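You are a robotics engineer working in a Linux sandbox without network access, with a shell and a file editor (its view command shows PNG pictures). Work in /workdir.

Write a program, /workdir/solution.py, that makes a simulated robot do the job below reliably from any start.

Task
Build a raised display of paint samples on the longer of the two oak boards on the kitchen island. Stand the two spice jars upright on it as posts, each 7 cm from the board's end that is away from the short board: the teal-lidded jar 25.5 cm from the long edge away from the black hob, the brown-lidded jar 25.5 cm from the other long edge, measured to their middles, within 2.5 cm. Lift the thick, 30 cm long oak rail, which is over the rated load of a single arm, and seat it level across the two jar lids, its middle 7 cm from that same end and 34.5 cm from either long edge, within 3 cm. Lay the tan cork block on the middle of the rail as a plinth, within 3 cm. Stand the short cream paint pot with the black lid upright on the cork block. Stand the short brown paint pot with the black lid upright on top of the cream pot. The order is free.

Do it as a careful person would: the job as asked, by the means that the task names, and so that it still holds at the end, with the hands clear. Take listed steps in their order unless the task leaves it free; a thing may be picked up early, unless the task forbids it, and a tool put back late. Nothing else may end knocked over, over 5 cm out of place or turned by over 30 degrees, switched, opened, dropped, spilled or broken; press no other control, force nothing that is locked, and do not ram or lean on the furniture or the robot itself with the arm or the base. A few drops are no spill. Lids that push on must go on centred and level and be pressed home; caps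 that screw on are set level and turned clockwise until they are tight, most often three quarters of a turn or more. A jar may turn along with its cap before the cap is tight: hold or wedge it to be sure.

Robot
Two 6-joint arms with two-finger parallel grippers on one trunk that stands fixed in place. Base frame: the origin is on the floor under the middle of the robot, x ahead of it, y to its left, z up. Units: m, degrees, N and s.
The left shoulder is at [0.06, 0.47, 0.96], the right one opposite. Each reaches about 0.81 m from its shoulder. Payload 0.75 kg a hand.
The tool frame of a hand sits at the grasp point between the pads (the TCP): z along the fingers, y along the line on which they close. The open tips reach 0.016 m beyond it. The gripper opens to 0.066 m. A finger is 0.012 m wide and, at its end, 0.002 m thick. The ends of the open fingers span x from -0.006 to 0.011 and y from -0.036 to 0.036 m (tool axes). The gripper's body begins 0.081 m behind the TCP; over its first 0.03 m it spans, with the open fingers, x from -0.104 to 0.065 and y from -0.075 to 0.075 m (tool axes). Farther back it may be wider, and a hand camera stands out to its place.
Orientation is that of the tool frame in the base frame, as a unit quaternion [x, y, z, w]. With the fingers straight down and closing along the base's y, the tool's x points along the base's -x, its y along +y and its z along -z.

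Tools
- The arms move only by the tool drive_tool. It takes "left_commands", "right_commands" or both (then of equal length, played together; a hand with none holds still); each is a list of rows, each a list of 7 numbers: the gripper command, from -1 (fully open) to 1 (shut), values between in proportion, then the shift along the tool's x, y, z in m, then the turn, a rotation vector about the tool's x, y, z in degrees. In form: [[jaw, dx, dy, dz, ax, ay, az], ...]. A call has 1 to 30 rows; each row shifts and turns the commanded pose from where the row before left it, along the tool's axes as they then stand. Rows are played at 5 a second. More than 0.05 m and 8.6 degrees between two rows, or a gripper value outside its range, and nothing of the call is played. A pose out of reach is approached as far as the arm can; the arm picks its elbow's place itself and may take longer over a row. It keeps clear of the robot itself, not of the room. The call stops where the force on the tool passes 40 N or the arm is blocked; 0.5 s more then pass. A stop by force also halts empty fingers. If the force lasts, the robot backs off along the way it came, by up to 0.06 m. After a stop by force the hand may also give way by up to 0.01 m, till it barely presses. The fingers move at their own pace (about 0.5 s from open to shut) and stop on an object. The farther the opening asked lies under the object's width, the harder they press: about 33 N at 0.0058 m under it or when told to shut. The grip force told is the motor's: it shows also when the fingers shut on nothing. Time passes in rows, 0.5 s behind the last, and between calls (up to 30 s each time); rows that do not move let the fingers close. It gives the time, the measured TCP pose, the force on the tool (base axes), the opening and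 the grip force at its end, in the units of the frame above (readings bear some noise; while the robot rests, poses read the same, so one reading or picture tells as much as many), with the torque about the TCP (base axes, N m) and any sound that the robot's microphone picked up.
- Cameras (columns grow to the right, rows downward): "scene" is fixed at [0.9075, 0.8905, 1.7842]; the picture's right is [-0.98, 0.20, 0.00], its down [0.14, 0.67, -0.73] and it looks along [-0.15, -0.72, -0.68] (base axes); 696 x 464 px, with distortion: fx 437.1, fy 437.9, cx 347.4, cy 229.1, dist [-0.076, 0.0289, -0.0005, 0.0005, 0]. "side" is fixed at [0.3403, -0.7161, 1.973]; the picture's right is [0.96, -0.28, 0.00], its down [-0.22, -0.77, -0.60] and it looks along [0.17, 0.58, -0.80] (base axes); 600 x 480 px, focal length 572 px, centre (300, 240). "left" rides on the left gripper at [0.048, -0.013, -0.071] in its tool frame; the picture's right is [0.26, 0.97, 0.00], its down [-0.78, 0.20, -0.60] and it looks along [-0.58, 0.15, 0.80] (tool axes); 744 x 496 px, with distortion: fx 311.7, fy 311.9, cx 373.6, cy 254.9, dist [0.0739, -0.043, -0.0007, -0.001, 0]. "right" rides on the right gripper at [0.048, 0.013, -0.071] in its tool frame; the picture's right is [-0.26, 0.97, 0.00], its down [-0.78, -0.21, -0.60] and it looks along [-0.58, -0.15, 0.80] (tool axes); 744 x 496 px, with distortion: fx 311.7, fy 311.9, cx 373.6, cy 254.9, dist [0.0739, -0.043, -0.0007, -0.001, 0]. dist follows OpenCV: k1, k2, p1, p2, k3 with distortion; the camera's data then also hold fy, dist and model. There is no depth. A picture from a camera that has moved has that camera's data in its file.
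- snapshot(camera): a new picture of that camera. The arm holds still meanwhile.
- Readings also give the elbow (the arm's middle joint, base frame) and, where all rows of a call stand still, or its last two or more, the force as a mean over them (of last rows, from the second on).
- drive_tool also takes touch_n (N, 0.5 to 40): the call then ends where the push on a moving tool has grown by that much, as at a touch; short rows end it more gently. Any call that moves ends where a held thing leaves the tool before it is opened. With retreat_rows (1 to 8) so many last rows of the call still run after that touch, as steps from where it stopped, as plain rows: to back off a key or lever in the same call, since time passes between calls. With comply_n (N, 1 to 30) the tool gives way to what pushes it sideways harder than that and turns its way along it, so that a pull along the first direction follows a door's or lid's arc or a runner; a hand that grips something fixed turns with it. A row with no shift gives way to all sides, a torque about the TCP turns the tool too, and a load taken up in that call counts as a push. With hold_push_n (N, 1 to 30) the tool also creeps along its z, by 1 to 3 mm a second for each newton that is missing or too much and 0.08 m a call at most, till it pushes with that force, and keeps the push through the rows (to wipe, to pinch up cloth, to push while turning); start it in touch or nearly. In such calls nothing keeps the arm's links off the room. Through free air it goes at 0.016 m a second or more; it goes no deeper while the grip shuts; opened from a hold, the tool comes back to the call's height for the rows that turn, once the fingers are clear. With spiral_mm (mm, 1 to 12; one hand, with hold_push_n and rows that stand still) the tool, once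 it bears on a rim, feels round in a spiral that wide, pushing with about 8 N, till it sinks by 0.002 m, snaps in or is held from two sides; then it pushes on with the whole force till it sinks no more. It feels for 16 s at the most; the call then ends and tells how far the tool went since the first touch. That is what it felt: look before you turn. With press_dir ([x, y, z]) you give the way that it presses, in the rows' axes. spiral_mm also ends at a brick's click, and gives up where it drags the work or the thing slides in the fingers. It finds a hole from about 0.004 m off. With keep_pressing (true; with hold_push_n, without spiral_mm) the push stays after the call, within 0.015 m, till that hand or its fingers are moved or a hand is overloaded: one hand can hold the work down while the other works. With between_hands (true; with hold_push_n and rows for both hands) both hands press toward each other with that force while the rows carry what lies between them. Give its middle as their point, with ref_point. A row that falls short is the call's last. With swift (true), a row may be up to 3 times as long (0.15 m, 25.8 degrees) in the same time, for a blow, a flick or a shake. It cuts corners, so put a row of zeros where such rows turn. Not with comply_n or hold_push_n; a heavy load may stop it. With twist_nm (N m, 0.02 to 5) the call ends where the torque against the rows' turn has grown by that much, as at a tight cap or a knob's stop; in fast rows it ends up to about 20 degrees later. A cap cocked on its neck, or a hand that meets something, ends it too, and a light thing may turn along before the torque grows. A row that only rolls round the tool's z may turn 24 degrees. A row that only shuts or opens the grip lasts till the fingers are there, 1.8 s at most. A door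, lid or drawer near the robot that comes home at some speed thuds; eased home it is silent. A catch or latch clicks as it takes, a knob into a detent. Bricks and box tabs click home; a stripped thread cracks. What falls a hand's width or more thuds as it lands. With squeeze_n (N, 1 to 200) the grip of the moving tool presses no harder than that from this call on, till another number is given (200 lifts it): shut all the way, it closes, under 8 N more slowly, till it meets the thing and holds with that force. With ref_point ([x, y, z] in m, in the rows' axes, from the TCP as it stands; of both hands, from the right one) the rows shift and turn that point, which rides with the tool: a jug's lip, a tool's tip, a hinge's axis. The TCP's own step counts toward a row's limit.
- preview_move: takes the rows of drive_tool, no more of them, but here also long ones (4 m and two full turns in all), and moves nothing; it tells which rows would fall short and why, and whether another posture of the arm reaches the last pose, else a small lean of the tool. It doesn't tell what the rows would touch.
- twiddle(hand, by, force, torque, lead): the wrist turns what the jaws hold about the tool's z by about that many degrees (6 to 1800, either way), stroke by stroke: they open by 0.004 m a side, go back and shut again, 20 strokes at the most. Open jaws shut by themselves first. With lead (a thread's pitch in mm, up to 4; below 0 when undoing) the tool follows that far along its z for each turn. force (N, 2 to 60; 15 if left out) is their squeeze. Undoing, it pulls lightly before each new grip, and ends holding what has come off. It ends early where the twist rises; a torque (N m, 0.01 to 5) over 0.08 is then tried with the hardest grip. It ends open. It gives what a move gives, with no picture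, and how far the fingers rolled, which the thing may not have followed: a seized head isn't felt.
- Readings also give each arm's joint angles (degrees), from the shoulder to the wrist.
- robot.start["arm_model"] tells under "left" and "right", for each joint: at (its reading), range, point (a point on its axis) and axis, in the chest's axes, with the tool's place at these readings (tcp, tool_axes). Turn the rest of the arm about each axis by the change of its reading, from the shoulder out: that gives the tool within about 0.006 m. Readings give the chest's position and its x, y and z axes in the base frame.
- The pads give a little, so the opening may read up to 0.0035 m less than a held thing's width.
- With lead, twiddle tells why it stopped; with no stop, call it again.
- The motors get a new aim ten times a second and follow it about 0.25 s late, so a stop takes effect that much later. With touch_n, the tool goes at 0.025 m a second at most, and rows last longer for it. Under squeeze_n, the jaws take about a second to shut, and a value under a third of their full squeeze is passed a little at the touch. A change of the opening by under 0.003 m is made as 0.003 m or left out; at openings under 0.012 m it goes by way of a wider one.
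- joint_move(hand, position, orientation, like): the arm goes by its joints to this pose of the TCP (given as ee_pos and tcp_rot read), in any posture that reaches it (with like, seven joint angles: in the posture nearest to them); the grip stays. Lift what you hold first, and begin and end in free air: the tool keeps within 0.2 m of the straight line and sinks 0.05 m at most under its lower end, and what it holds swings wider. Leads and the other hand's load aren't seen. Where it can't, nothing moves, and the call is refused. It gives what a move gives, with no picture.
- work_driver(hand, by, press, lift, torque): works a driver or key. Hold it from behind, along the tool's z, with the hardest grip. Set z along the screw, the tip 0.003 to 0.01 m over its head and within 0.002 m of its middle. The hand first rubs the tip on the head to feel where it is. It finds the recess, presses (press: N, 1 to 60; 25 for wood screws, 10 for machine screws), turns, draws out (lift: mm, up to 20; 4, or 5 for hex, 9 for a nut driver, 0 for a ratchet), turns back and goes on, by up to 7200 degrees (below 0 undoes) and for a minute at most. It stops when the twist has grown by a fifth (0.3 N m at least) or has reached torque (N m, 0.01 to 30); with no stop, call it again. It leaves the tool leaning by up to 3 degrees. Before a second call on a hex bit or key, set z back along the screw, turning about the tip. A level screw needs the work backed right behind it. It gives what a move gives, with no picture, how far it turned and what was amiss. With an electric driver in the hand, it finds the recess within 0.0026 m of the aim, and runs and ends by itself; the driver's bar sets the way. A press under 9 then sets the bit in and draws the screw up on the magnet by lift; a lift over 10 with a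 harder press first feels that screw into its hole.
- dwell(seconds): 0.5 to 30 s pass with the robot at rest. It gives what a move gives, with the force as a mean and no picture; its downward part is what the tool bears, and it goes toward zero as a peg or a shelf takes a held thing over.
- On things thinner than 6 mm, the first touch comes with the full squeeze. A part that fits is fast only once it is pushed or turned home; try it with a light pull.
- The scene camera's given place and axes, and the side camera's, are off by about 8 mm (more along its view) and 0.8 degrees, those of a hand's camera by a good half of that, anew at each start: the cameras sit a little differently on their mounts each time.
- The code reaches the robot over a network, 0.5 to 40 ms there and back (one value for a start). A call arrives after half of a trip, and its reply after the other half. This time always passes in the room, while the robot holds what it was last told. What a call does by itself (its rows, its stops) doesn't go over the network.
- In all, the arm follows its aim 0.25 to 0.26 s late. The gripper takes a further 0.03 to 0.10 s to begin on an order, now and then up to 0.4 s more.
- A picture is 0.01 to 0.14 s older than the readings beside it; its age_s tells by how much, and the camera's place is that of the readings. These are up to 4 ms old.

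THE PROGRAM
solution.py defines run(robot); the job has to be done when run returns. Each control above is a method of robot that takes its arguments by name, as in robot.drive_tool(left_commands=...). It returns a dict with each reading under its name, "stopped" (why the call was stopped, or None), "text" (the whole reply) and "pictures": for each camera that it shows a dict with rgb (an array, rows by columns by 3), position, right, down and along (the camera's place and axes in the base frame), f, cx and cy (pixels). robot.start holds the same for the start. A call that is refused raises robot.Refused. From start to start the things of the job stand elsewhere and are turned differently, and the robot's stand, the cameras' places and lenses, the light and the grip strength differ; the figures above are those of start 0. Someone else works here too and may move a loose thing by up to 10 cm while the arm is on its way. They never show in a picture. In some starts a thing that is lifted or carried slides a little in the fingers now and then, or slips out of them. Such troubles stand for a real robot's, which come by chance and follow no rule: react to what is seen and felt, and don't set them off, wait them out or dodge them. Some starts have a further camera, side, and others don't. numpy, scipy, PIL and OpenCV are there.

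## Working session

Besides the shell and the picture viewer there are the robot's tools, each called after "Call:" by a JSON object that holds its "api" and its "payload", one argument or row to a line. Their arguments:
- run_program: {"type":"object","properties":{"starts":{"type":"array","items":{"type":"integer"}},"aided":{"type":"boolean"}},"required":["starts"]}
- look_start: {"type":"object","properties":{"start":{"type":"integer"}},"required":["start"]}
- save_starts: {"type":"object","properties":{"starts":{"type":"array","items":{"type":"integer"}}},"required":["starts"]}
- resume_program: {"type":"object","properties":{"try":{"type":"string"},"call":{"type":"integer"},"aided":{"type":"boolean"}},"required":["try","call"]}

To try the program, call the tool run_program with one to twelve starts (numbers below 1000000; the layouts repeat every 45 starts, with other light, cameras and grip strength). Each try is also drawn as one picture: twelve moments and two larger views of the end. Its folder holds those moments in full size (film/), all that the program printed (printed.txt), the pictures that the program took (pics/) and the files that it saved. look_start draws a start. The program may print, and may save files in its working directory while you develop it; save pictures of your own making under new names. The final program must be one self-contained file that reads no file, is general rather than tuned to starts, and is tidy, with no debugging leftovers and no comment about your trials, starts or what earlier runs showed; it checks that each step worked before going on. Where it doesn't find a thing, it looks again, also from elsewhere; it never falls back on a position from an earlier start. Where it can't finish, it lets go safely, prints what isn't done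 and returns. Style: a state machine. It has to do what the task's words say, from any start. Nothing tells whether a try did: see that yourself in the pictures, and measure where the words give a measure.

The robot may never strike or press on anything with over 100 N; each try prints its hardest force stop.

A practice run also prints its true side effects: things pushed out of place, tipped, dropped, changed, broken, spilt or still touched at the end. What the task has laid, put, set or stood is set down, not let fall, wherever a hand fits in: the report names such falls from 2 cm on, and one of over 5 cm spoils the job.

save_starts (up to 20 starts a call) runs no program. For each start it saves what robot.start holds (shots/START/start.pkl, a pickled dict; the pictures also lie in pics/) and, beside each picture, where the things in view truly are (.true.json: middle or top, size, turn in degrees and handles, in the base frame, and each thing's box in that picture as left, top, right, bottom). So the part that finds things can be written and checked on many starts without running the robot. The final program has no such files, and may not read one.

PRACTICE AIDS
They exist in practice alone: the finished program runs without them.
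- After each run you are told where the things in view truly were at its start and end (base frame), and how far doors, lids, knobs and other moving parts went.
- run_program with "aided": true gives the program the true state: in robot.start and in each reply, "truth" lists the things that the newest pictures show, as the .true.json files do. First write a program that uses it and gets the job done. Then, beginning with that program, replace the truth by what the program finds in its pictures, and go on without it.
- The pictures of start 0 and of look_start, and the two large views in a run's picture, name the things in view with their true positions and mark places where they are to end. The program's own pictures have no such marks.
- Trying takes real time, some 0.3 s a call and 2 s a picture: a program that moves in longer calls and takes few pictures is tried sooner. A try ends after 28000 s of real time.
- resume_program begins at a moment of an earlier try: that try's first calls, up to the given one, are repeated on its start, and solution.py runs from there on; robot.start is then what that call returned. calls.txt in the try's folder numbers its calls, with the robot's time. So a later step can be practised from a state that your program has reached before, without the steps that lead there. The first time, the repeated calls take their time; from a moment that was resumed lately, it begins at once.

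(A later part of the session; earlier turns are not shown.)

```bash
cd /workdir; cat src/3_things.py
```

```text
# ------------------------------------------------------------------------------------------ board

BOARD_WIDTH = 0.69


def level_grid(xs, ys, z=0.0):
    return np.stack(np.broadcast_arrays(xs[:, None], ys[None], z), axis=-1)


def find_board(views):
    """The board's frame, from the corner between its near end and its edge at the hob."""
    step = 0.002
    xs, ys = np.arange(0.15, 0.9, step), np.arange(-0.65, 0.65, step)
    grid, layers = level_grid(xs, ys), []
    for view in views:
        pixels, _ = view.project(grid)
        seen = view.is_free(pixels) & (unit(view.pose[:3, 3] - grid)[..., 2] > 0.45)
        layers.append(np.ma.array(pick(view.rgb[..., 1], pixels, cv2.INTER_LINEAR), mask=~seen))
    photo = np.ma.median(np.ma.stack(layers), axis=0).astype(np.float32).filled(np.nan)
    best, middle = (0.0, None), np.array([xs.mean(), ys.mean(), 0.0])
    for yaw in np.arange(-6, 6.01, 0.15) * DEG:
        turned = place(shift(*middle) @ turn("z", yaw), grid - middle)
        cells = np.float32((turned - grid[0, 0])[..., 1::-1] / step)
        image = cv2.remap(photo, cells, None, cv2.INTER_LINEAR, borderValue=np.nan)
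        end, edge = (ndimage.uniform_filter1d(np.nan_to_num(np.gradient(image, axis=axis)), length,
                                              1 - axis, mode="constant", origin=-(length // 2))
                     for axis, length in ((0, 251), (1, 151)))
        corners = np.maximum(end, 0) * np.maximum(edge, 0)
        if corners.max() > best[0]:
            corner = turned[np.unravel_index(corners.argmax(), corners.shape)]
            best = corners.max(), shift(*corner) @ turn("z", yaw) @ shift(y=BOARD_WIDTH / 2)
    if best[0] < 150:
        raise Trouble("the board's corner was not found")
    return best[1]


def measure_wood(view, things, fallback):
    """The colour of the bare board in this view, taken mostly from near the camera."""
    spots = level_grid(np.arange(0.01, 0.45, 0.015), np.arange(-0.33, 0.335, 0.015)).reshape(-1, 3)
    spots = spots[in_sight(view, spots, things)]
    if len(spots) < 30:
        return fallback
    nearest = np.argsort(norm(spots - view.pose[:3, 3], axis=1))[:150]
    colours = pick(view.rgb, view.project(spots[nearest])[0], cv2.INTER_LINEAR)
    return np.maximum(np.percentile(colours, 60, axis=0), 40.0)


# ----------------------------------------------------------------------------------------- things

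# Ranges of brightness, redness and yellowness, as logarithms against the board's colour.
COLOURS = {
    "any": [((-9, 9), (-9, 9), (-9, 9))],
    "teal": [((-1.8, 0.3), (-2.5, -0.28), (-0.45, 0.05))],
    "black": [((-2.5, -1.1), (-0.2, 0.2), (-0.3, 0.5)), ((-1.2, -0.3), (-0.2, 0.02), (-0.3, 0.0))],
    "brown": [((-1.8, -0.18), (0.05, 0.4), (-0.1, 1.0))],
    "umber": [((-1.35, -0.5), (0.13, 0.4), (0.22, 0.9))],
    "cream": [((-0.6, 0.3), (-0.16, 0.08), (-0.18, 0.08))],
    "white": [((-0.7, 0.3), (-0.2, -0.05), (-0.25, -0.05))],
    "tan": [((-0.7, 0.15), (0.0, 0.2), (0.12, 0.4)), ((-1.1, -0.3), (0.08, 0.28), (0.25, 0.7))],
    "card": [((-0.9, -0.15), (0.02, 0.2), (0.05, 0.45))],
    "oak": [((-0.45, 0.35), (-0.13, 0.1), (-0.12, 0.22))],
}
COLOUR_AXES = np.array([[1 / 3, 1, 0], [1 / 3, -1, 1], [1 / 3, 0, -1]], np.float32)
COLOUR_BLUR = np.array([0.15, 0.04, 0.05], np.float32)


def likeness(colours, name):
    """How well colours answer to a name, from 0 to 1."""
    tones = np.log(colours + 0.1) @ COLOUR_AXES
    misses = [(tones - np.clip(tones, *np.float32(box).T)) / COLOUR_BLUR for box in COLOURS[name]]
    return np.exp(-np.min([(miss ** 2).sum(axis=-1) for miss in misses], axis=0))


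class Part:
    """A box or a cylinder of one colour, with samples along its edges and on its faces."""

    def __init__(self, colour, bottom, top, diameter=0.0, size=(0.0, 0.0), sharp_top=True):
        self.colour, self.bottom, self.top = colour, bottom, top
        self.radius, self.half = diameter / 2, np.array(size) / 2
        if diameter:
            angles = np.arange(32) * np.pi / 16
            corners = self.radius * np.c_[np.cos(angles), np.sin(angles), 0 * angles]
        else:
            corners = np.array([[1, 1, 0], [-1, 1, 0], [-1, -1, 0], [1, -1, 0]]) * [*self.half, 0]
        sides = np.roll(corners, -1, axis=0) - corners
        outward = unit(np.cross(sides, UP))
        self.planes = np.r_[np.c_[outward, -(outward * corners).sum(axis=1)],
                            [[0, 0, 1, -top], [0, 0, -1, bottom]]]
        spacing = min(norm(sides, axis=1).sum() / 32, 0.008)
        edges, faces = [], []
        for corner, side, out, before in zip(corners, sides, outward, np.roll(outward, 1, axis=0)):
            foot, head = corner + bottom * UP, corner + top * UP
            lines = [(foot, side, -UP), (foot, head - foot, before)] + sharp_top * [(head, side, UP)]
            for start, way, other in lines:
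                count = max(1, round(norm(way) / spacing))
                edges += [(start + way * (k + 0.5) / count, unit(way), out, other)
                          for k in range(count)]
            for share in [0.5] if diameter else np.linspace(0.1, 0.9, 8):
                spot = corner + share * side
                faces += [(spot + (bottom + top) / 2 * UP, out),
                          (0.6 * spot + bottom * UP, -UP), (0.6 * spot + top * UP, UP)]
        self.edges, self.faces = np.array(edges), np.array(faces)

    def distances(self, points):
        beyond = np.abs(points[..., :2]) - self.half
        around = (norm(np.maximum(beyond, 0), axis=-1) + np.minimum(beyond.max(axis=-1), 0)
                  - self.radius)
        above = np.maximum(points[..., 2] - self.top, self.bottom - points[..., 2])
        return np.where(np.minimum(around, above) > 0, np.hypot(around, above),
                        np.maximum(around, above))

    def hides(self, eye, points):
        near, far = (ends @ self.planes[:, :3].T + self.planes[:, 3] + 0.0008
                     for ends in (eye, points))
        crossing = near / np.where(near == far, 1e-9, near - far)
        return (np.where(near >= far, crossing, 0).max(axis=1)
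                < np.where(near < far, crossing, 1).min(axis=1))


class Thing:
    """A thing on the board, framed at the middle of its foot. Its first part tells it best."""

    def __init__(self, name, *parts, weight=0.0, least_match=0.4):
        self.name, self.parts, self.weight, self.least_match = name, parts, weight, least_match
        self.rim = np.concatenate([part.edges[:, 0] for part in parts])
        self.length, self.width, self.height = self.rim.max(axis=0) * [2, 2, 1]
        self.extent = norm(self.rim - self.height / 2 * UP, axis=1).max()
        self.is_round = parts[0].radius > 0
        self.pose = None

    @property
    def foot(self):
        return self.pose[:3, 3]

    @property
    def middle(self):
        return place(self.pose, self.height / 2 * UP)

    @property
    def head(self):
        return place(self.pose, self.height * UP)

    @property
    def is_upright(self):
        return self.pose[2, 2] > np.cos(6 * DEG)

    def distances(self, points):
        local = place(inv(self.pose), points)
        return np.min([part.distances(local) for part in self.parts], axis=0)

    def hides(self, eye, points):
        hidden = norm(np.cross(unit(points - eye), self.middle - eye), axis=1) < self.extent
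        if hidden.any():
            eye, points = (place(inv(self.pose), ends) for ends in (eye, points[hidden]))
            hidden[hidden] = np.any([part.hides(eye, points) for part in self.parts], axis=0)
        return hidden


def make_jar(name, colour):
    return Thing(name, Part(colour, 0.085, 0.103, 0.0378),
                 Part("any", 0.0015, 0.072, 0.043, sharp_top=False), weight=1.0)


def make_pot(name, colour):
    return Thing(name, Part("black", 0.037, 0.048, 0.041), Part(colour, 0.0, 0.037, 0.039),
                 weight=0.6)


def in_sight(view, points, things):
    """Which points lie open to a view, and near enough to be made out."""
    seen = view.is_free(view.project(points)[0]) & (norm(points - view.pose[:3, 3], axis=1) < 0.46)
    for thing in things:
        if thing.pose is not None and seen.any():
            seen[seen] = ~thing.hides(view.pose[:3, 3], points[seen])
    return seen


def outline(thing, part, view, things):
    """The points on a part's edges that show in a view, and the edges' outward normals there."""
    points = place(thing.pose, part.edges[:, 0])
    runs, first, second = (part.edges[:, k] @ thing.pose[:3, :3].T for k in (1, 2, 3))
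    sight = unit(view.pose[:3, 3] - points)
    facing = np.array([(first * sight).sum(axis=1), (second * sight).sum(axis=1)])
    crease = (facing.min(axis=0) > 0.15) & ((first * second).sum(axis=1) < 0.5)
    shown = crease | (facing[0] * facing[1] < 0)
    shown[shown] = in_sight(view, points[shown], things)
    points, runs, outward = points[shown], runs[shown], (first + second)[shown]
    pixels = view.project(points)[0]
    normals = unit(view.project(points + 1e-4 * runs)[0] - pixels)[:, ::-1] * [1, -1]
    sense = ((view.project(points + 1e-4 * outward)[0] - pixels) * normals).sum(axis=1)
    return points, normals * np.where(sense < 0, -1, 1)[:, None]


def face_colours(thing, part, view, things):
    points, normals = place(thing.pose, part.faces[:, 0]), part.faces[:, 1] @ thing.pose[:3, :3].T
    facing = (normals * unit(view.pose[:3, 3] - points)).sum(axis=1)
    points = points[facing > np.where(normals[:, 2] > 0.7, 0.6, 0.3)]    # tops gleam from aslant
    return view.colours(view.project(points[in_sight(view, points, things)])[0])


def edge_strengths(view, pixels, normals, reach, colour):
    """How much of an edge with this colour inside there is at each pixel along the normals."""
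    lines = pixels[:, None] + normals[:, None] * np.arange(-reach, reach + 1)[:, None]
    across = normals[:, None, ::-1] * [1.5, -1.5]
    colours = sum(view.colours(lines + k * across) for k in (-1, 0, 1)) / 3
    slopes = ndimage.gaussian_filter1d(colours, 1.0, axis=1, order=1)
    slopes = norm(slopes @ (COLOUR_AXES * [1, 2, 2]), axis=-1)
    peaks = (slopes / (ndimage.maximum_filter1d(slopes, 5, axis=1) + 1e-6)) ** 3
    inside = np.roll(ndimage.maximum_filter1d(likeness(colours, colour), 3, axis=1), 3, axis=1)
    strengths = peaks * slopes ** 2 / (slopes ** 2 + 0.015 ** 2) * (0.25 + 0.75 * inside)
    return np.where(view.is_free(lines), strengths, 0.15)


def fit(thing, views, things, motions):
    """Moves a thing, by any mix of the given motions, till its outline lies on the views' edges."""
    rng = np.random.default_rng(1)
    span = (norm(motions[:, :3], axis=1) + 0.4 * max(thing.length, thing.height)
            * norm(motions[:, 3:], axis=1)).max()
    scale, coarseness = 1.0, 2 / min(3000 ** (1 / len(motions)), 16)
    while scale * span > 0.0008:
        trials = rng.uniform(-scale, scale, (min(3000, 20 ** len(motions)), len(motions)))
        trials[0] = 0
        middle, scores = thing.middle, -1e-3 * norm(trials, axis=1)
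        for view, part in itertools.product(views, thing.parts):
            points, normals = outline(thing, part, view, things)
            if not len(points):
                continue
            pixels, depths = view.project(points)
            moved = points + 1e-3 * (motions[:, None, :3]
                                     + np.cross(motions[:, None, 3:], points - middle))
            offsets = trials @ ((view.project(moved)[0] - pixels) * normals).sum(axis=-1) * 1e3
            reach = int(min(np.abs(offsets).max(), 80)) + 6
            strengths = edge_strengths(view, pixels, normals, reach, part.colour)
            width = int(coarseness * scale * span * view.focal[0] / depths.mean()) | 1
            strengths = ndimage.uniform_filter1d(ndimage.maximum_filter1d(strengths, width), width)
            rows = np.broadcast_to(np.arange(len(points), dtype=np.float32), offsets.shape)
            found = cv2.remap(np.float32(strengths), np.float32(offsets + reach), rows.copy(),
                              cv2.INTER_LINEAR)
            scores += found.sum(axis=1) / max(depths.mean(), 0.15)
        best = trials[scores.argmax()] @ motions
        thing.pose = shift(*middle) @ twist(best) @ shift(*-middle) @ thing.pose
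        scale *= min(0.6, 2.5 * coarseness)


def judge(thing, views, things):
    """How many of a thing's edge points lie open to the views, and how well it matches (0 to 1)."""
    strengths, colours = [], []
    for part in thing.parts:
        matches = [0.85] * 6
        for view in views:
            points, normals = outline(thing, part, view, things)
            if len(points):
                pixels, depths = view.project(points)
                reach = int(7.5 + 0.001 * view.focal[0] / depths.mean())
                found = edge_strengths(view, pixels, normals, reach, part.colour)
                strengths.extend(found[:, 6:-6].max(axis=1))
                matches.extend(likeness(face_colours(thing, part, view, things), part.colour))
        colours.append(np.mean(matches))
    return len(strengths), np.mean(strengths or [0.0]) * min(colours)


def on_level(thing, distance, angle):
    """The motions of a thing that rests on something level."""
    turns = not (thing.is_round and abs(thing.pose[2, 2]) > 0.9)
    return np.diag([distance, distance, 0, 0, 0, angle])[[0, 1, 5] if turns else [0, 1]]


SEEN = 25    # the edge points that it takes to tell whether a thing is there


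class Scene:
    """Where the things are. A thing whose place is not known has no pose."""

    def __init__(self):
        self.drum = Thing("cable drum", Part("white", 0.008, 0.105, 0.16),
                          Part("card", 0.0, 0.008, 0.196), Part("any", 0.105, 0.11, 0.196),
                          least_match=0.25)
        self.rail = Thing("rail", Part("oak", 0.0, 0.04, size=(0.3, 0.09)), weight=9.0)
        self.teal_jar = make_jar("teal-lidded jar", "teal")
        self.brown_jar = make_jar("brown-lidded jar", "brown")
        self.cork = Thing("cork block", Part("tan", 0.014, 0.0275, size=(0.1, 0.058)),
                          Part("any", 0.0, 0.014, size=(0.1, 0.058)), weight=0.4)
        self.cream_pot = make_pot("cream pot", "cream")
        self.brown_pot = make_pot("brown pot", "umber")
        self.things = [self.drum, self.rail, self.teal_jar, self.brown_jar, self.cork,
                       self.cream_pot, self.brown_pot]
        self.last_poses = {}

    def known(self, but=None):
        return [thing for thing in self.things if thing.pose is not None and thing is not but]

    def missing(self):
        return [thing for thing in self.things if thing.pose is None]

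    def lose(self, thing):
        if thing.pose is not None:
            self.last_poses[thing], thing.pose = thing.pose, None

    @contextmanager
    def imagined(self):
        """Whatever is done to the things' poses in this context is undone after it."""
        poses = [thing.pose for thing in self.things]
        yield
        for thing, pose in zip(self.things, poses):
            thing.pose = pose

    def ground(self, spots, but=None):
        """The height of the highest level top under each of these spots."""
        heights = np.zeros(spots.shape[:-1])
        for thing in self.known(but):
            top = thing.head[2]
            over = thing.distances(spots * [1, 1, 0] + top * UP) < 0.002
            heights = np.where(over & (top < spots[..., 2] + 0.01) & (top > heights), top, heights)
        return heights

    def colour_spots(self, thing, height, views):
        """The likeliest places for a thing's first part, at this height over what bears it."""
        step, spots = 0.005, []
        board = level_grid(np.arange(0, 0.55, step), np.arange(-0.35, 0.351, step))
        for ground in (0 * board[..., 0], self.ground(board + UP)):
            grid = board + (ground[..., None] + height) * UP
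            points, votes, voters = grid.reshape(-1, 3), 0.0, 0.5
            for view in views:
                seen = in_sight(view, points, self.things)
                colours = view.colours(view.project(points)[0])
                votes, voters = votes + seen * likeness(colours, thing.parts[0].colour), voters + seen
            shares = (votes / voters).reshape(ground.shape)
            blobs = (ndimage.gaussian_filter(shares, 0.25 * thing.width / step)
                     - 0.6 * ndimage.gaussian_filter(shares, 0.8 * thing.width / step))
            peaks = (blobs == ndimage.maximum_filter(blobs, 5)) & (blobs > 0.05)
            spots += [(blob, *spot) for blob, spot in zip(blobs[peaks], grid[peaks])]
        return list(dict.fromkeys(tuple(spot) for _, *spot in sorted(spots, reverse=True)))[:4]

    def guesses(self, thing, views, toppled):
        """Poses near which a thing may be."""
        if thing is self.drum:
            for x, y in itertools.product((0.18, 0.3), (0.0, -0.12, 0.12)):
                yield shift(x, y)
        elif thing is self.rail:
            for x, y in itertools.product((0.0, -0.05, 0.05, -0.1, -0.15), (0.0, -0.06, 0.06)):
                if self.drum.pose is not None:
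                    yield shift(*self.drum.head) @ shift(x, y) @ turn("z", 90 * DEG)
        elif not toppled:
            height = thing.height - 0.003
            for spot in self.colour_spots(thing, height, views):
                for yaw in [0] if thing.is_round else range(0, 180, 30):
                    yield shift(*spot) @ shift(z=-height) @ turn("z", yaw * DEG)
        else:
            for spot in self.colour_spots(thing, thing.width / 2, views):
                for yaw in range(0, 360, 30):
                    yield (shift(*spot) @ turn("z", yaw * DEG) @ turn("x", 90 * DEG)
                           @ shift(z=-(thing.parts[0].top + thing.parts[0].bottom) / 2))

    def search(self, thing, views, toppled=False):
        """Looks for a thing all over the board, and takes the pose that matches best, if any does."""
        best = thing.least_match, None
        for pose in list(self.guesses(thing, views, toppled)):
            thing.pose = pose
            fit(thing, views, self.things, on_level(thing, max(0.015, 0.4 * thing.width), 18 * DEG))
            points, match = judge(thing, views, self.things)
            rim = place(thing.pose, thing.rim)
            apart = all(other.distances(rim).min() > -0.004 for other in self.known(thing))
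            if apart and points > 2 * SEEN and match > best[0]:
                best = match, thing.pose
            if best[0] > min(0.8, 2 * thing.least_match):
                break
        thing.pose = best[1]
        return thing.pose is not None

    def confirm(self, thing, views):
        """Measures a thing anew near its place; it is lost where it should show and does not."""
        before = thing.pose
        if judge(thing, views, self.things)[0] < SEEN:
            return False
        fit(thing, views, self.things, on_level(thing, 0.012, 8 * DEG))
        if judge(thing, views, self.things)[1] < thing.least_match:
            thing.pose = before
            self.lose(thing)
        return thing.pose is not None

    def refit_held(self, thing, views):
        """Measures a held thing anew, which may have slid down; gives whether it was made out."""
        held, (x, y, z) = thing.pose, views[0].arm.tool(views[0].q)[:3, :3].T
        if len(views) == 1:
            motions = np.c_[[0.012 * x, 0.003 * y, 0.012 * z, 0 * y], np.outer([0, 0, 0, 12 * DEG], y)]
        else:
            motions = np.diag([0.012, 0.012, 0.006, 0, 8 * DEG, 4 * DEG])[[0, 1, 2, 4, 5]]
        best = thing.least_match, None
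        for drop, scale, credit in [(0, 0.25, 0.04)] + [(0.012 * k, 1, 0) for k in range(5)]:
            thing.pose = shift(z=-drop) @ held
            fit(thing, views, self.things, scale * motions)
            points, match = judge(thing, views, self.things)
            if points > SEEN and match + credit > best[0]:
                best = match + credit, thing.pose
        thing.pose = held if best[1] is None else best[1]
        return best[1] is not None

    def notice_gone(self, views, but):
        """Loses the small things of which these views show no trace in their places."""
        for thing in self.known(but):
            if thing not in (self.drum, self.rail):
                points, match = judge(thing, views, self.things)
                if points > 2 * SEEN and match < 0.1:
                    self.lose(thing)
```

```bash
cd /workdir; cat src/4_plan.py
```

```text
# ---------------------------------------------------------------------------------------- display

FROM_END, FROM_EDGE = 0.07, 0.255


class Display:
    """What is to be built: the things in their order, each with its place and its tolerance."""

    def __init__(self, scene):
        self.scene = scene
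        self.tolerances = {scene.teal_jar: 0.013, scene.brown_jar: 0.013, scene.rail: 0.014,
                           scene.cork: 0.018, scene.cream_pot: 0.014, scene.brown_pot: 0.011}
        self.supports = {scene.cork: scene.rail, scene.cream_pot: scene.cork,
                         scene.brown_pot: scene.cream_pot}

    def goal(self, thing):
        """A thing's place. The posts give way to the drum by a little, so that the rail clears it."""
        scene = self.scene
        if thing in self.supports:
            return shift(*self.supports[thing].head)
        if thing is scene.rail:
            left, right = scene.teal_jar.head, scene.brown_jar.head
            yaw = bearing(thing.pose[:, 0])
            return (shift(*(left + right) / 2)
                    @ turn("z", yaw + wrapped(bearing(left - right) - yaw, np.pi)))
        clear = scene.drum.foot[0] - (scene.drum.width + scene.rail.width) / 2 - 0.016
        side = 1 if thing is scene.teal_jar else -1
        return shift(np.clip(clear, FROM_END - 0.008, FROM_END), side * (BOARD_WIDTH / 2 - FROM_EDGE))

    def holds(self, thing):
        miss = thing.foot - self.goal(thing)[:3, 3]
        return thing.is_upright and norm(miss[:2]) < self.tolerances[thing] and abs(miss[2]) < 0.005

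    def unfinished(self):
        """The things that are not in their places, and those that are to rest on them."""
        scene, things = self.scene, []
        for thing in self.tolerances:
            unfounded = things and thing not in (scene.teal_jar, scene.brown_jar)
            if unfounded or thing.pose is None or scene.drum.pose is None or not self.holds(thing):
                things.append(thing)
        return things


# --------------------------------------------------------------------------------------- planning

STANDOFF = 0.075    # how far the hand stands back from a grip to look
LIFT = 0.02         # how far a thing rises before it travels
ROOM = 0.025        # what a travelling hand keeps clear of things; of the board it keeps half
PAD = shift(x=-0.003)


def box_points(*spans, spacing=0.016):
    """Points on the surface of a box."""
    axes = [np.linspace(low, high, int((high - low) / spacing) + 2) for low, high in spans]
    points = np.stack(np.meshgrid(*axes), axis=-1).reshape(-1, 3)
    return points[(points[..., None] == np.array(spans)).any(axis=(1, 2))]


def finger_points(gap):
    depths = np.linspace(-FINGER[0, 0], -FINGER[-1, 0], 11)
    sections = np.array([np.interp(depths, -FINGER[:, 0], column) for column in FINGER.T]).T
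    return np.array([[x, side * (gap / 2 + y), z] for z, low, high, thick in sections
                     for x in np.linspace(low, high, 4) for y in (0, thick) for side in (-1, 1)])


HAND_POINTS = np.concatenate([
    finger_points(OPENING),
    box_points((-0.035, 0.035), (-0.075, 0.075), (-0.16, -0.081), spacing=0.02),    # gripper
    box_points((0.03, 0.065), (-0.032, 0.032), (-0.11, -0.072)),                    # camera
    box_points((-0.112, -0.03), (-0.025, 0.025), (-0.14, -0.083)),                  # housing
    box_points((-0.04, 0.04), (-0.04, 0.04), (-0.23, -0.16), spacing=0.03)])        # wrist
FOREARM_POINTS = box_points((0.0, FOREARM), (-0.03, 0.03), (-0.03, 0.03), spacing=0.035)
BOARD = Part("oak", -0.02, 0.0, size=(1.0, BOARD_WIDTH))
ISLAND_TOP = -0.012


@dataclass
class Move:
    """A thing, the pose that it is to get, and each tool's pose in the thing's frame."""
    thing: Thing
    goal: np.ndarray
    grips: dict

    def tools(self, pose, standoff=0.0):
        return {arm: pose @ grip @ shift(z=-standoff) for arm, grip in self.grips.items()}


def cheapest(options, extra_cost, bound=np.inf):
    """The least of (cost, option) pairs after an extra cost; (inf, None) if none is under bound."""
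    best = np.inf, None
    for cost, option in sorted(options, key=lambda pair: pair[0]):
        if cost >= min(best[0], bound):
            break
        cost += extra_cost(option)
        if cost < min(best[0], bound):
            best = cost, option
    return best


class Planner:
    """Finds grips, paths and viewpoints that keep the hands clear of everything in the scene."""

    def __init__(self, arms, display):
        self.arms, self.display, self.scene = arms, display, display.scene

    @staticmethod
    def strain(arm, q):
        """What a posture costs: nothing if it is easy, and infinity if the arm cannot take it."""
        margin, wrist = arm.margin(q), arm.frames(q)[2][:3, 3]
        if margin < 5 * DEG or wrist[0] < 0.05 or norm(wrist[:2]) < 0.12:
            return np.inf
        return max(0, (55 - q[2] / DEG) / 20) ** 2 + max(0, (20 - margin / DEG) / 15) ** 2

    @staticmethod
    def arm_points(arm, q):
        _, elbow, _, tool = arm.frames(q + arm.offsets)
        return np.r_[place(arm.base @ tool, HAND_POINTS), place(arm.base @ elbow, FOREARM_POINTS)]

    def gaps(self, points, but=None):
        """How near points come to the island, and to each thing; it is cut off at 4 cm."""
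        low = points[points[:, 2] < 0.04]
        gaps = [np.minimum(BOARD.distances(low - [0.5, 0, 0]), low[:, 2] - ISLAND_TOP)
                .min(initial=0.04)]
        for thing in self.scene.known(but):
            near = points[norm(points - thing.middle, axis=1) < thing.extent + 0.04]
            gaps.append(thing.distances(near).min(initial=0.04) if len(near) else 0.04)
        return np.array(gaps)

    def crowding(self, points, thing, pose):
        """What it costs to have points so near to everything around a thing at this pose."""
        level = place(pose, thing.rim)[:, 2].min() + 0.004
        beneath = np.array([True] + [other.head[2] < level and thing is not self.scene.rail
                                     for other in self.scene.known(thing)])
        gaps = self.gaps(points, thing)
        if (gaps < np.where(beneath, 0.003, 0.006)).any():
            return np.inf
        return ((np.maximum(np.where(beneath, 0.014, 0.028) - gaps, 0) / 0.012) ** 2).sum()

    def grip_cost(self, arm, thing, pose, grip):
        """What it costs to come to a thing at this pose, and to lift it, with this grip."""
        tool = pose @ grip
        postures = [arm.solve(stop) for stop in (shift(z=LIFT) @ tool, tool @ shift(z=-STANDOFF),
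                                                 tool @ shift(z=-STANDOFF / 2), tool)]
        strain = max(self.strain(arm, q) for q in postures)
        if strain == np.inf or np.ptp(postures, axis=0).max() > 60 * DEG:
            return np.inf
        points = np.concatenate([self.arm_points(arm, q) for q in postures])
        return strain + self.crowding(points, thing, pose)

    def fits(self, thing, pose, room):
        """Whether there is room around and above a thing at this pose."""
        points = np.concatenate([place(shift(z=z) @ pose, thing.rim) for z in (0.012, LIFT)])
        return self.gaps(points, thing).min() > room

    def headings(self, arm, thing, pose, free):
        """(cost, yaw) pairs for the sides from which an arm may hold a thing at this pose."""
        if abs(pose[2, 2]) < 0.7:
            return [(0.0, bearing(-pose[2]))]
        ahead = bearing(-place(inv(pose), arm.base[:3, 3]))
        yaws = ahead + np.arange(-90, 91, 15) * DEG if free or thing.is_round else (0.0, np.pi)
        return [(0.4 * wrapped(yaw - ahead) ** 2, yaw) for yaw in yaws]

    def plan_one_handed(self, thing, goal):
        """The easiest grip with which one hand both takes a thing and stands it at the goal."""
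        heights = ([0.021] if not thing.is_round else [0.055] if thing.height > 0.08
                   else [0.028, 0.035])
        rolls = [0.0] if thing.is_upright else [0.0, np.pi]
        best = np.inf, None
        for pitch, height, roll, arm in itertools.product(
                (50, 40, 60, 35, 30, 70, 25, 80, 20, 15), heights, rolls, self.arms):
            def grip(yaw):
                return shift(z=height) @ attitude(yaw, pitch * DEG, roll) @ PAD

            cost = (0.3 * ((pitch - 50) / 30) ** 2 + 30 * (height - heights[0]) + 0.2 * roll
                    + 2 * max(0, -arm.side * thing.foot[1]))
            sides = self.headings(arm, thing, goal, free=True)
            if not thing.is_round:
                sides = [(price + 1.5 * np.cos(yaw) ** 2, yaw) for price, yaw in
                         sides + [(0.0, -arm.side * np.pi / 2)]]
            placing, last = cheapest(sides, lambda yaw: self.grip_cost(arm, thing, goal, grip(yaw)),
                                     best[0] - cost)
            if last is None:
                continue
            taking, first = cheapest(self.headings(arm, thing, thing.pose, free=False),
                                     lambda yaw: self.grip_cost(arm, thing, thing.pose, grip(yaw)),
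                                     best[0] - cost - placing)
            if first is not None:
                best = (cost + placing + taking,
                        Move(thing, goal @ turn("z", last - first), {arm: grip(first)}))
        return best

    def plan_two_handed(self, thing, goal):
        """Each hand pinches its end of the rail from above and below."""
        total, grips = 0.0, {}
        along = turn("z", -np.sign(thing.pose[1, 0]) * 90 * DEG)
        for arm in self.arms:
            options = [((tilt / 10) ** 2 + ((85 - yaw) / 30) ** 2 + (0.014 - depth) * 150,
                        along @ shift(0, arm.side * (thing.length / 2 - depth), thing.height / 2)
                        @ turn("x", arm.side * tilt * DEG)
                        @ attitude(-arm.side * yaw * DEG, 0, roll * DEG) @ PAD)
                       for tilt, yaw, roll, depth in itertools.product(
                           (0, 5, 10, 15, 20), range(45, 106, 10), (-90 * arm.side, 90 * arm.side),
                           (0.014, 0.009))]
            cost, grips[arm] = cheapest(options, lambda grip: sum(
                self.grip_cost(arm, thing, pose, grip)
                for pose in (thing.pose, shift(z=0.015) @ blend(thing.pose, goal, 0.5), goal)) / 2)
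            total += cost
        return total, Move(thing, goal, grips) if total < np.inf else None

    def plan(self, thing, goal):
        """The cost of bringing a thing to the goal, and the move that does it, if there is one."""
        if not (self.fits(thing, thing.pose, -0.002) and self.fits(thing, goal, 0.008)):
            return np.inf, None
        if thing is self.scene.rail:
            return self.plan_two_handed(thing, goal)
        return self.plan_one_handed(thing, goal)

    def rehearse(self):
        """Plans the rest of the job: gives the moves as far as they go, and the things left over."""
        moves = []
        with self.scene.imagined():
            while left := self.display.unfinished():
                move = self.plan(left[0], self.display.goal(left[0]))[1]
                if move is None:
                    break
                move.thing.pose = move.goal
                moves.append(move)
        return moves, left

    def parking_spots(self, thing):
        """A few roomy places on the board for a thing, away from where the display grows."""
        spots = level_grid(np.arange(0.06, 0.33, 0.02), np.arange(-0.29, 0.3, 0.02)).reshape(-1, 3)
        spots = spots[np.abs(spots[:, 1]) > 0.2]
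        room = np.min([other.distances(spots + 0.02 * UP) for other in self.scene.known(thing)], axis=0)
        costs = norm(spots - thing.foot, axis=1) - 4 * np.minimum(room, 0.09)
        chosen = [thing.foot + (0 if thing.is_upright else UP)]
        for spot in spots[np.argsort(costs)]:
            if norm(np.array(chosen) - spot, axis=1).min() > 0.06:
                chosen.append(spot)
        return [shift(*spot) for spot in chosen[1:6]]

    def next_move(self):
        """The next move of the job, or one that first sets aside a thing that stands badly."""
        moves, left = self.rehearse()
        loose = [thing for thing in self.display.unfinished() if thing is not self.scene.rail]
        for thing in sorted(loose, key=lambda thing: thing is not left[0]) if left else []:
            for spot in self.parking_spots(thing):
                aside = self.plan(thing, spot)[1]
                if aside:
                    with self.scene.imagined():
                        thing.pose = aside.goal
                        helps = len(self.rehearse()[1]) < len(left)
                    if helps:
                        return aside
        if not moves:
            raise Trouble(f"no way was found to move the {left[0].name}")
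        return moves[0]

    def replan_held(self, move):
        """A goal for a thing as it now lies in the hand: its own, else one to take it anew from."""
        (arm, grip), = move.grips.items()
        for spot in [move.goal] + self.parking_spots(move.thing):
            goal = cheapest([(abs(yaw) / 45, spot @ turn("z", yaw * DEG)) for yaw in range(-180, 180, 15)],
                            lambda pose: self.grip_cost(arm, move.thing, pose, grip))[1]
            if goal is not None and self.fits(move.thing, goal, 0.005):
                return goal
        raise Trouble(f"no way was found to set the {move.thing.name} down")

    def route(self, arm, goal, move=None):
        """The postures by which an arm gets to these joint angles, with the move's thing in hand."""
        def gaps(q):
            points = self.arm_points(arm, q)
            if move:
                points = np.r_[points, place(arm.tool(q) @ inv(move.grips[arm]), move.thing.rim)]
            return self.gaps(points, move and move.thing)

        def apart(a, b):
            return norm((arm.tool(a) - arm.tool(b))[:3, 3]) + 0.05 * np.abs(a - b).max()

        def is_clear(q):
            least = np.min([gap - 0.003 + 0.15 * apart(q, end) for end, gap in ends], axis=0)
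            return (gaps(q) > np.minimum(least, [ROOM / 2] + [ROOM] * (len(least) - 1))).all()

        def leg_is_clear(a, b):
            return all(map(is_clear, rng.permutation(np.linspace(a, b, int(apart(a, b) / 0.015) + 2))))

        def waypoint():
            tool = arm.tool(arm.q + rng.choice([0, 0.5, 1]) * (goal - arm.q))
            aside = rng.uniform([-0.08, -0.08, -0.05], [0.05, 0.08, 0.28]) - 0.1 * tool[:3, 2] * [1, 1, 0]
            return arm.solve(shift(*aside * rng.uniform(0.2, 1)) @ tool)

        rng = np.random.default_rng(2)
        ends = [(q, gaps(q)) for q in (arm.q, goal)]
        if leg_is_clear(arm.q, goal):
            return [goal]
        stops = [arm.q, goal] + [q for q in (waypoint() for _ in range(200))
                                 if self.strain(arm, q) < 3 and is_clear(q)]
        queue, reached = [(0.0, 0.0, [0, 0])], set()
        while queue:
            _, length, chain = heapq.heappop(queue)
            if chain[-1] in reached or not leg_is_clear(stops[chain[-2]], stops[chain[-1]]):
                continue
            if chain[-1] == 1:
                return [stops[k] for k in chain[2:]]
            reached.add(chain[-1])
            for k in set(range(len(stops))) - reached:
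                longer = length + apart(stops[chain[-1]], stops[k]) + 0.04
                heapq.heappush(queue, (longer + 1.5 * apart(stops[k], goal), longer, chain + [k]))
        raise Trouble(f"the {arm.name} arm finds no clear path")

    def viewpoints(self, arm, target):
        """Postures from which an arm's camera has a spot in open view, from different sides."""
        ahead = bearing(target - arm.base[:3, 3])
        for yaw, pitch, roll in ((0, 65, 0), (35, 55, -80), (-35, 55, 80), (0, 85, 0), (0, 45, 0),
                                 (0, 55, 140), (60, 40, -90), (-60, 40, 90), (0, 30, 0)):
            tool = (shift(*target) @ attitude(ahead + yaw * DEG, pitch * DEG, roll * DEG)
                    @ shift(0.05, 0, -0.17))
            q = arm.solve(tool)
            if self.strain(arm, q) < 3 and self.gaps(self.arm_points(arm, q)).min() > 0.035:
                yield q
```

```bash
cd /workdir; cat src/5_job.py; cat dev/hook.py dev/tail.py
```

```text
# -------------------------------------------------------------------------------------------- job

# Where the hands look from to calibrate, in the robot's frame: x, the middle between the hands and
# each hand's distance from it, z, and in degrees the inward yaw, the pitch and the roll.
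SURVEY = [(0.27, 0.05, 0.30, 1.17, 10, 82, 0), (0.30, 0.05, 0.16, 1.19, 35, 78, -25),
          (0.40, 0.05, 0.24, 1.13, 35, 85, -75), (0.37, 0.05, 0.17, 1.13, 45, 80, 50),
          (0.36, 0.05, 0.28, 1.15, 30, 70, 130), (0.50, 0.05, 0.26, 1.15, 30, 66, 100),
          (0.46, 0.05, 0.38, 1.13, 10, 85, 80), (0.34, 0.05, 0.42, 1.12, 10, 80, 45),
          (0.27, 0.05, 0.27, 1.08, 30, 58, 0), (0.30, 0.05, 0.20, 1.12, 45, 35, 0),
          (0.36, 0.05, 0.24, 1.14, 75, 35, -80), (0.47, 0.05, 0.24, 1.16, 75, 25, -90),
          (0.41, 0.21, 0.21, 1.12, 55, 50, -150), (0.41, -0.15, 0.21, 1.12, 55, 50, -150)]
HOME = np.array([12, -32, 100, 0, 85, 0]) * DEG
MOST_TROUBLES, MOST_MOVES = 8, 10


class Job:
    """The state machine. Each state is a method that gives the next state, or None at the end."""

    def __init__(self, robot):
        self.body = Body(robot)
        self.scene = Scene()
        self.display = Display(self.scene)
        self.planner = Planner(self.body.arms, self.display)
        self.wood = {arm: np.array([235.0, 200.0, 160.0]) for arm in self.body.arms}
        self.move = None
        self.calibrated = self.at_thing = self.holding = False
        self.troubles = self.moves = 0

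    def run(self):
        state = self.calibrate
        while state:
            try:
                state = state()
            except Trouble as trouble:
                print(f"Trouble in {state.__name__}: {trouble}")
                self.troubles += 1
                state = self.recover if self.troubles < MOST_TROUBLES else self.give_up

    # ---- states

    def calibrate(self):
        """Looks around with both hands; calibrates the arms, and finds the board and the things."""
        arms, views = self.body.arms, []
        for arm in arms:
            arm.forget_calibration()
        for x, middle, y, z, yaw, pitch, roll in SURVEY:
            self.body.swing({arm: arm.solve(
                shift(x, middle + arm.side * y, z + 0.01 * (self.troubles % 3))
                @ attitude(-arm.side * yaw * DEG, pitch * DEG, arm.side * roll * DEG))
                for arm in arms}, FAST)
            views += self.take_pictures(arms)
        Calibration(arms, views).run()
        board = find_board(views)
        for arm in arms:
            arm.base = inv(board) @ arm.base
        for view in views:
            view.locate()
            self.balance(view)
        for thing in self.scene.things:
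            self.scene.search(thing, views)
        self.calibrated = True
        self.body.swing({arm: HOME for arm in arms}, FAST)
        return self.choose

    def choose(self):
        """Decides from where the things are what to move next."""
        if self.scene.missing():
            return self.find
        if not self.display.unfinished():
            return self.inspect
        self.moves += 1
        if self.moves > MOST_MOVES:
            return self.give_up
        self.move = self.planner.next_move()
        return self.approach

    def find(self):
        """Looks for a missing thing: around its last place first, then all over the board."""
        thing, views = self.scene.missing()[0], []
        targets = [np.array([x, y, 0.05]) for y in (0.22, -0.22, 0.0) for x in (0.08, 0.3)]
        if thing in self.scene.last_poses:
            last = place(self.scene.last_poses[thing], 0.05 * UP)
            targets = [last] + sorted(targets, key=lambda target: norm(target - last))
        for target in targets:
            views += self.look_around(target)
            if views and (self.scene.search(thing, views)
                          or thing.is_round and self.scene.search(thing, views, toppled=True)):
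                return self.choose
        self.troubles += MOST_TROUBLES // 3
        raise Trouble(f"the {thing.name} is nowhere to be seen")

    def approach(self):
        """Brings the open hand before the thing, and sees that the thing is still there."""
        move, thing = self.move, self.move.thing
        for arm in self.body.arms:
            if arm not in move.grips:
                self.travel(arm, HOME)
        for arm, pose in move.tools(thing.pose, STANDOFF).items():
            self.travel(arm, arm.solve(pose))
        return self.grasp if self.still_there() else self.choose

    def grasp(self):
        """Goes in by steps, with a look after each, and shuts the fingers on the thing."""
        move, thing = self.move, self.move.thing
        self.at_thing = True
        for standoff in (0.04, 0.0):
            self.reach(move.tools(thing.pose, standoff))
            if not self.still_there():
                return self.withdraw
        self.body.settle(move.tools(thing.pose), 0.002, 4)
        self.body.grip(move.grips, SHUT)
        if not self.grips_hold():
            raise Trouble(f"the fingers did not close on the {thing.name}")
        move.grips = {arm: inv(thing.pose) @ arm.tool() for arm in move.grips}
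        self.holding = True
        return self.lift

    def lift(self):
        """Takes the thing's weight, and raises it clear of what it stood on."""
        move, pose = self.move, self.move.thing.pose
        self.body.glide(move.tools(shift(z=0.003) @ pose), SLOW, move.thing.weight / len(move.grips))
        self.body.glide(move.tools(shift(z=LIFT) @ pose), SLOW)
        self.check_hold()
        return self.carry

    def carry(self):
        """Brings the thing over its place."""
        move = self.move
        if len(move.grips) == 1:
            move.goal = self.planner.replan_held(move)
            (arm, pose), = move.tools(shift(z=LIFT) @ move.goal).items()
            self.travel(arm, arm.solve(pose), move)
        else:
            self.body.glide(move.tools(shift(z=LIFT) @ move.goal), 2 * SLOW)
        return self.set_down if self.check_hold() else self.carry

    def set_down(self):
        """Lines the thing up just over its place, and lowers it till that holds the hand up."""
        move = self.move
        self.reach(move.tools(shift(z=0.01) @ move.goal))
        if not self.check_hold():
            return self.carry
        self.body.glide(move.tools(move.goal), SLOW / 2)
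        for depth in (0.004, 0.008, 0.012, 0.016):
            tools = move.tools(shift(z=-depth) @ move.goal)
            self.body.glide(tools, SLOW / 2, 0.0)
            if all((arm.tool() - pose)[2, 3] > 0.0035 for arm, pose in tools.items()):
                self.body.relax(tools)
                self.holding, move.thing.pose = False, move.goal
                return self.withdraw
        raise Trouble(f"nothing was felt under the {move.thing.name}")

    def withdraw(self):
        """Opens the fingers, draws them back, and measures where the thing stands."""
        move = self.move
        self.let_go()
        views = self.look(move.grips)
        if move.thing.pose is not None and not self.scene.confirm(move.thing, views):
            self.scene.lose(move.thing)
        return self.choose

    def inspect(self):
        """Measures the whole display once more from both sides, and takes the hands away."""
        views = []
        for jar in (self.scene.brown_jar, self.scene.teal_jar):
            views += self.look_around(jar.head + 0.04 * UP)
        for thing in self.display.tolerances:
            if thing.pose is not None:
                self.scene.confirm(thing, views)
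        if self.display.unfinished():
            raise Trouble("the display is not as it should be")
        for arm in self.body.arms:
            self.travel(arm, HOME)
        print("The display is built.")

    def recover(self):
        """Goes on after a trouble: with the thing if it is still held, else with free hands."""
        if not self.calibrated:
            self.troubles += MOST_TROUBLES // 5
            return self.calibrate
        self.body.rest()
        if self.holding and self.grips_hold():
            self.follow_hands()
            return self.lift
        if self.holding:
            self.follow_hands()
            self.scene.lose(self.move.thing)
            self.holding = False
        return self.withdraw if self.at_thing else self.choose

    def give_up(self):
        """Sets down what is held, takes the hands away, and tells what is not done."""
        try:
            if self.holding:
                self.follow_hands()
                thing = self.move.thing
                points = place(thing.pose, thing.rim)
                drop = (points[:, 2] - self.scene.ground(points, thing)).min()
                thing.pose = shift(z=-drop) @ thing.pose
                self.body.glide(self.move.tools(thing.pose), SLOW, 0.0)
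            if self.at_thing:
                self.let_go()
            for arm in self.body.arms:
                self.travel(arm, HOME)
        except Trouble as trouble:
            print(f"The hands could not be cleared: {trouble}")
        print("Not done:", ", ".join(thing.name for thing in self.display.unfinished()))

    # ---- moving

    def travel(self, arm, goal, move=None):
        if np.abs(goal - arm.q).max() > 2 * DEG:
            for q in self.planner.route(arm, goal, move):
                self.body.swing({arm: q}, STEADY if move else FAST)

    def reach(self, targets, tolerance=0.0015):
        """Goes slowly and exactly to poses close by."""
        self.body.glide(targets, SLOW)
        if self.body.settle(targets, tolerance, 0) > 0.012:
            raise Trouble("something is in the hand's way")
        self.body.settle(targets, tolerance)

    def let_go(self):
        arms = self.move.grips
        self.body.grip(arms, OPEN)
        self.at_thing = False
        self.body.glide({arm: arm.tool() @ shift(z=-STANDOFF) for arm in arms}, SLOW, 0.0)

    # ---- sensing

    def take_pictures(self, arms):
        self.body.rest()
        return [View(arm, self.body.call("snapshot", camera=arm.name)["pictures"][arm.name])
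                for arm in arms]

    def balance(self, view):
        view.wood = self.wood[view.arm] = measure_wood(view, self.scene.things, self.wood[view.arm])

    def look(self, arms):
        views = self.take_pictures(arms)
        if self.holding:
            self.follow_hands()
        for view in views:
            self.balance(view)
        self.scene.notice_gone(views, but=self.move and self.move.thing)
        return views

    def look_around(self, target):
        """Up to three views of a spot, by the arm on its side."""
        arm, other = self.body.arms[::1 if target[1] > -0.03 else -1]
        self.travel(other, HOME)
        views = []
        for q in itertools.islice(self.planner.viewpoints(arm, target), 3):
            self.travel(arm, q)
            views += self.look([arm])
        return views

    def still_there(self):
        """Whether the move's thing, and all else, is about where the move was planned for."""
        thing, before = self.move.thing, self.move.thing.middle
        if not self.scene.confirm(thing, self.look(self.move.grips)):
            self.scene.lose(thing)
        return not self.scene.missing() and norm(thing.middle - before) < 0.008

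    def grips_hold(self):
        thing = self.move.thing
        size = thing.height if thing is self.scene.rail else thing.width
        return all(-0.01 < arm.gap - size < 0.012 and arm.gap < OPENING - 0.003
                   for arm in self.move.grips)

    def follow_hands(self):
        """Takes the held thing's pose from the hands."""
        poses = [arm.tool() @ inv(grip) for arm, grip in self.move.grips.items()]
        self.move.thing.pose = blend(poses[0], poses[-1], 0.5)

    def check_hold(self):
        """Measures how the thing lies in the fingers; gives whether that is about as before."""
        move, thing = self.move, self.move.thing
        views, before = self.look(move.grips), thing.pose
        if not self.grips_hold():
            raise Trouble(f"the {thing.name} has slipped out")
        if not self.scene.refit_held(thing, views):
            raise Trouble(f"the {thing.name} cannot be made out in the hand")
        change = step_between(before, thing.pose)
        if norm(change[3:]) < 5 * DEG and len(views) == 1:
            thing.pose = before @ shift(*change[:3])
        move.grips = {arm: inv(thing.pose) @ arm.tool() for arm in move.grips}
        return norm(change[:3]) < 0.005 and norm(change[3:]) < 5 * DEG


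def run(robot):
    Job(robot).run()


def install_debug():
    import functools
    G = globals()
    def mm(v): return (np.asarray(v) * 1000).round(1)
    def tilt(p): return round(np.arccos(np.clip(p[2, 2], -1, 1)) / DEG, 1)
    def truth_of(thing):
        tr = PROXY.truth; s = PROXY.start.get('truth')
        if not tr or not s or thing.pose is None: return ''
        b = np.array([t for t in s if t['name'] == 'long oak board'][0]['top']) - [.5353, .0124, 0]
        key = {'tea': 'spice', 'rai': 'oak pl', 'cor': 'cork', 'cre': 'cream', 'cab': 'white'}.get(thing.name[:3]) or ('spice' if 'jar' in thing.name else 'brown')
        c = [(norm(t['centre'] - b - thing.middle), t) for t in tr if t['name'].startswith(key)]
        if not c: return 'not in truth'
        t = min(c, key=lambda x: x[0])[1]
        return 'err %s truetilt %s' % (mm(thing.middle - (t['centre'] - b)), t.get('tilt'))
    def show(thing): return '%s lost' % thing.name if thing.pose is None else '%s %s yaw %.0f tilt %s %s' % (thing.name, mm(thing.foot), bearing(thing.pose[:, 0]) / DEG, tilt(thing.pose), truth_of(thing))
    def wrap(cls, name, before=None, after=None):
        f = getattr(cls, name)
        @functools.wraps(f)
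        def g(self, *a, **k):
            if before: before(self, *a, **k)
            r = f(self, *a, **k)
            if after: after(self, r, *a, **k)
            return r
        setattr(cls, name, g)
    last = {}
    j0 = G['judge']
    def judge_(thing, views, things):
        r = j0(thing, views, things); last[thing] = (r[0], round(float(r[1]), 2))
        if 'ON_JUDGE' in G: ON_JUDGE(thing, views, things, r)
        return r
    G['judge'] = judge_
    for n in 'calibrate choose find approach grasp lift carry set_down withdraw inspect recover give_up'.split():
        wrap(Job, n, before=lambda self, n=n: dbg('STATE', n))
    wrap(Scene, 'search', after=lambda self, r, t, *a, **k: dbg('  search', k, show(t), last.get(t)))
    wrap(Scene, 'confirm', after=lambda self, r, t, *a, **k: dbg('  confirm', r, show(t), last.get(t)))
    wrap(Scene, 'lose', before=lambda self, t: t.pose is not None and dbg('  LOSE', show(t), last.get(t)))
    wrap(Job, 'check_hold', before=lambda self: setattr(self, '_g', dict(self.move.grips)), after=lambda self, r: dbg('  hold', r, show(self.move.thing), last.get('held'), 'gap', [a.gap for a in self.move.grips], 'dgrip', *[mm((g - self._g[a])[:3, 3]) for a, g in self.move.grips.items()]))
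    wrap(Body, 'glide', after=lambda self, r, t, *a, **k: dbg('    glide', *[mm((x.tool() - p)[:3, 3]) for x, p in t.items()]))
    wrap(Body, 'settle', after=lambda self, r, t, tol=0, n=8: n and dbg('    settle', *[mm((x.tool() - p)[:3, 3]) for x, p in t.items()]))
    wrap(Body, 'grip', after=lambda self, r, arms, *a, **k: dbg('    grip', [x.gap for x in arms]))
    def desc(self, m, *a):
        dbg('  MOVE', m.thing.name, mm(m.goal[:3, 3]), *['%s p%.0f y%.0f>%.0f' % (x.name, np.arcsin(-(m.goal @ g)[2, 2]) / DEG, bearing((m.thing.pose @ g)[:, 2]) / DEG, bearing((m.goal @ g)[:, 2]) / DEG) for x, g in m.grips.items()])
    wrap(Planner, 'next_move', after=desc)
    wrap(Scene, 'refit_held', after=lambda self, r, t, views: last.update(held=(r, np.round(j0(t, views, self.things), 2).tolist(), tilt(t.pose))))
    import pickle
    snaps = open('snaps.pkl', 'wb')
    def snap(kind, thing, views, things, before):
        pickle.dump(dict(kind=kind, thing=thing.name, before=before, poses=[t.pose for t in things], truth=PROXY.truth, start_truth=PROXY.start.get('truth'),
                         views=[dict(n=v.n, arm=v.arm.name, gap=v.gap, wood=v.wood, cal=(v.arm.base, v.arm.offsets, v.arm.mount)) for v in views]), snaps); snaps.flush()
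    count = itertools.count(); was = {}
    wrap(View, '__init__', before=lambda self, *a: setattr(self, 'n', next(count)))
    wrap(Scene, 'confirm', before=lambda self, t, *a, **k: was.update(p=t.pose), after=lambda self, r, t, views, *a, **k: snap('confirm', t, views, self.things, was['p']))
    wrap(Scene, 'search', after=lambda self, r, t, views, *a, **k: snap('search', t, views, self.things, None))
    wrap(Scene, 'refit_held', before=lambda self, t, *a, **k: was.update(p=t.pose), after=lambda self, r, t, views, *a, **k: snap('hold', t, views, self.things, was['p']))


# ---- development recorder
_run = run
def run(robot):
    import pickle, sys, io, traceback, time, builtins
    calls = []; out = open('log.txt', 'w'); real = builtins.print
    def strip(r):
        r = dict(r); r['pictures'] = {c: {k: v for k, v in p.items() if k != 'rgb'} for c, p in r.get('pictures', {}).items()}; return r
    class Proxy:
        Refused = robot.Refused; start = robot.start; t = 0.0; truth = robot.start.get('truth')
        def __getattr__(self, name):
            def f(**kw):
                try: r = getattr(robot, name)(**kw)
                except robot.Refused as e:
                    calls.append((name, kw, str(e))); raise
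                calls.append((name, kw, strip(r))); Proxy.t = r.get('t', Proxy.t)
                if name == 'snapshot': Proxy.truth = r.get('truth')
                return r
            return f
    def dbg(*a): real('[%d %.0fs]' % (len(calls), Proxy.t), *a, file=out); out.flush()
    def both(*a): dbg('PRINT', *a); real(*a)
    globals().update(dbg=dbg, print=both, PROXY=Proxy)
    np.set_printoptions(precision=4, suppress=True, linewidth=200)
    try:
        if 'install_debug' in globals(): install_debug()
        _run(Proxy())
    except Exception:
        both(traceback.format_exc()[-1500:])
    pickle.dump(dict(start=strip(robot.start), calls=calls), open('log.pkl', 'wb')); out.close()
```

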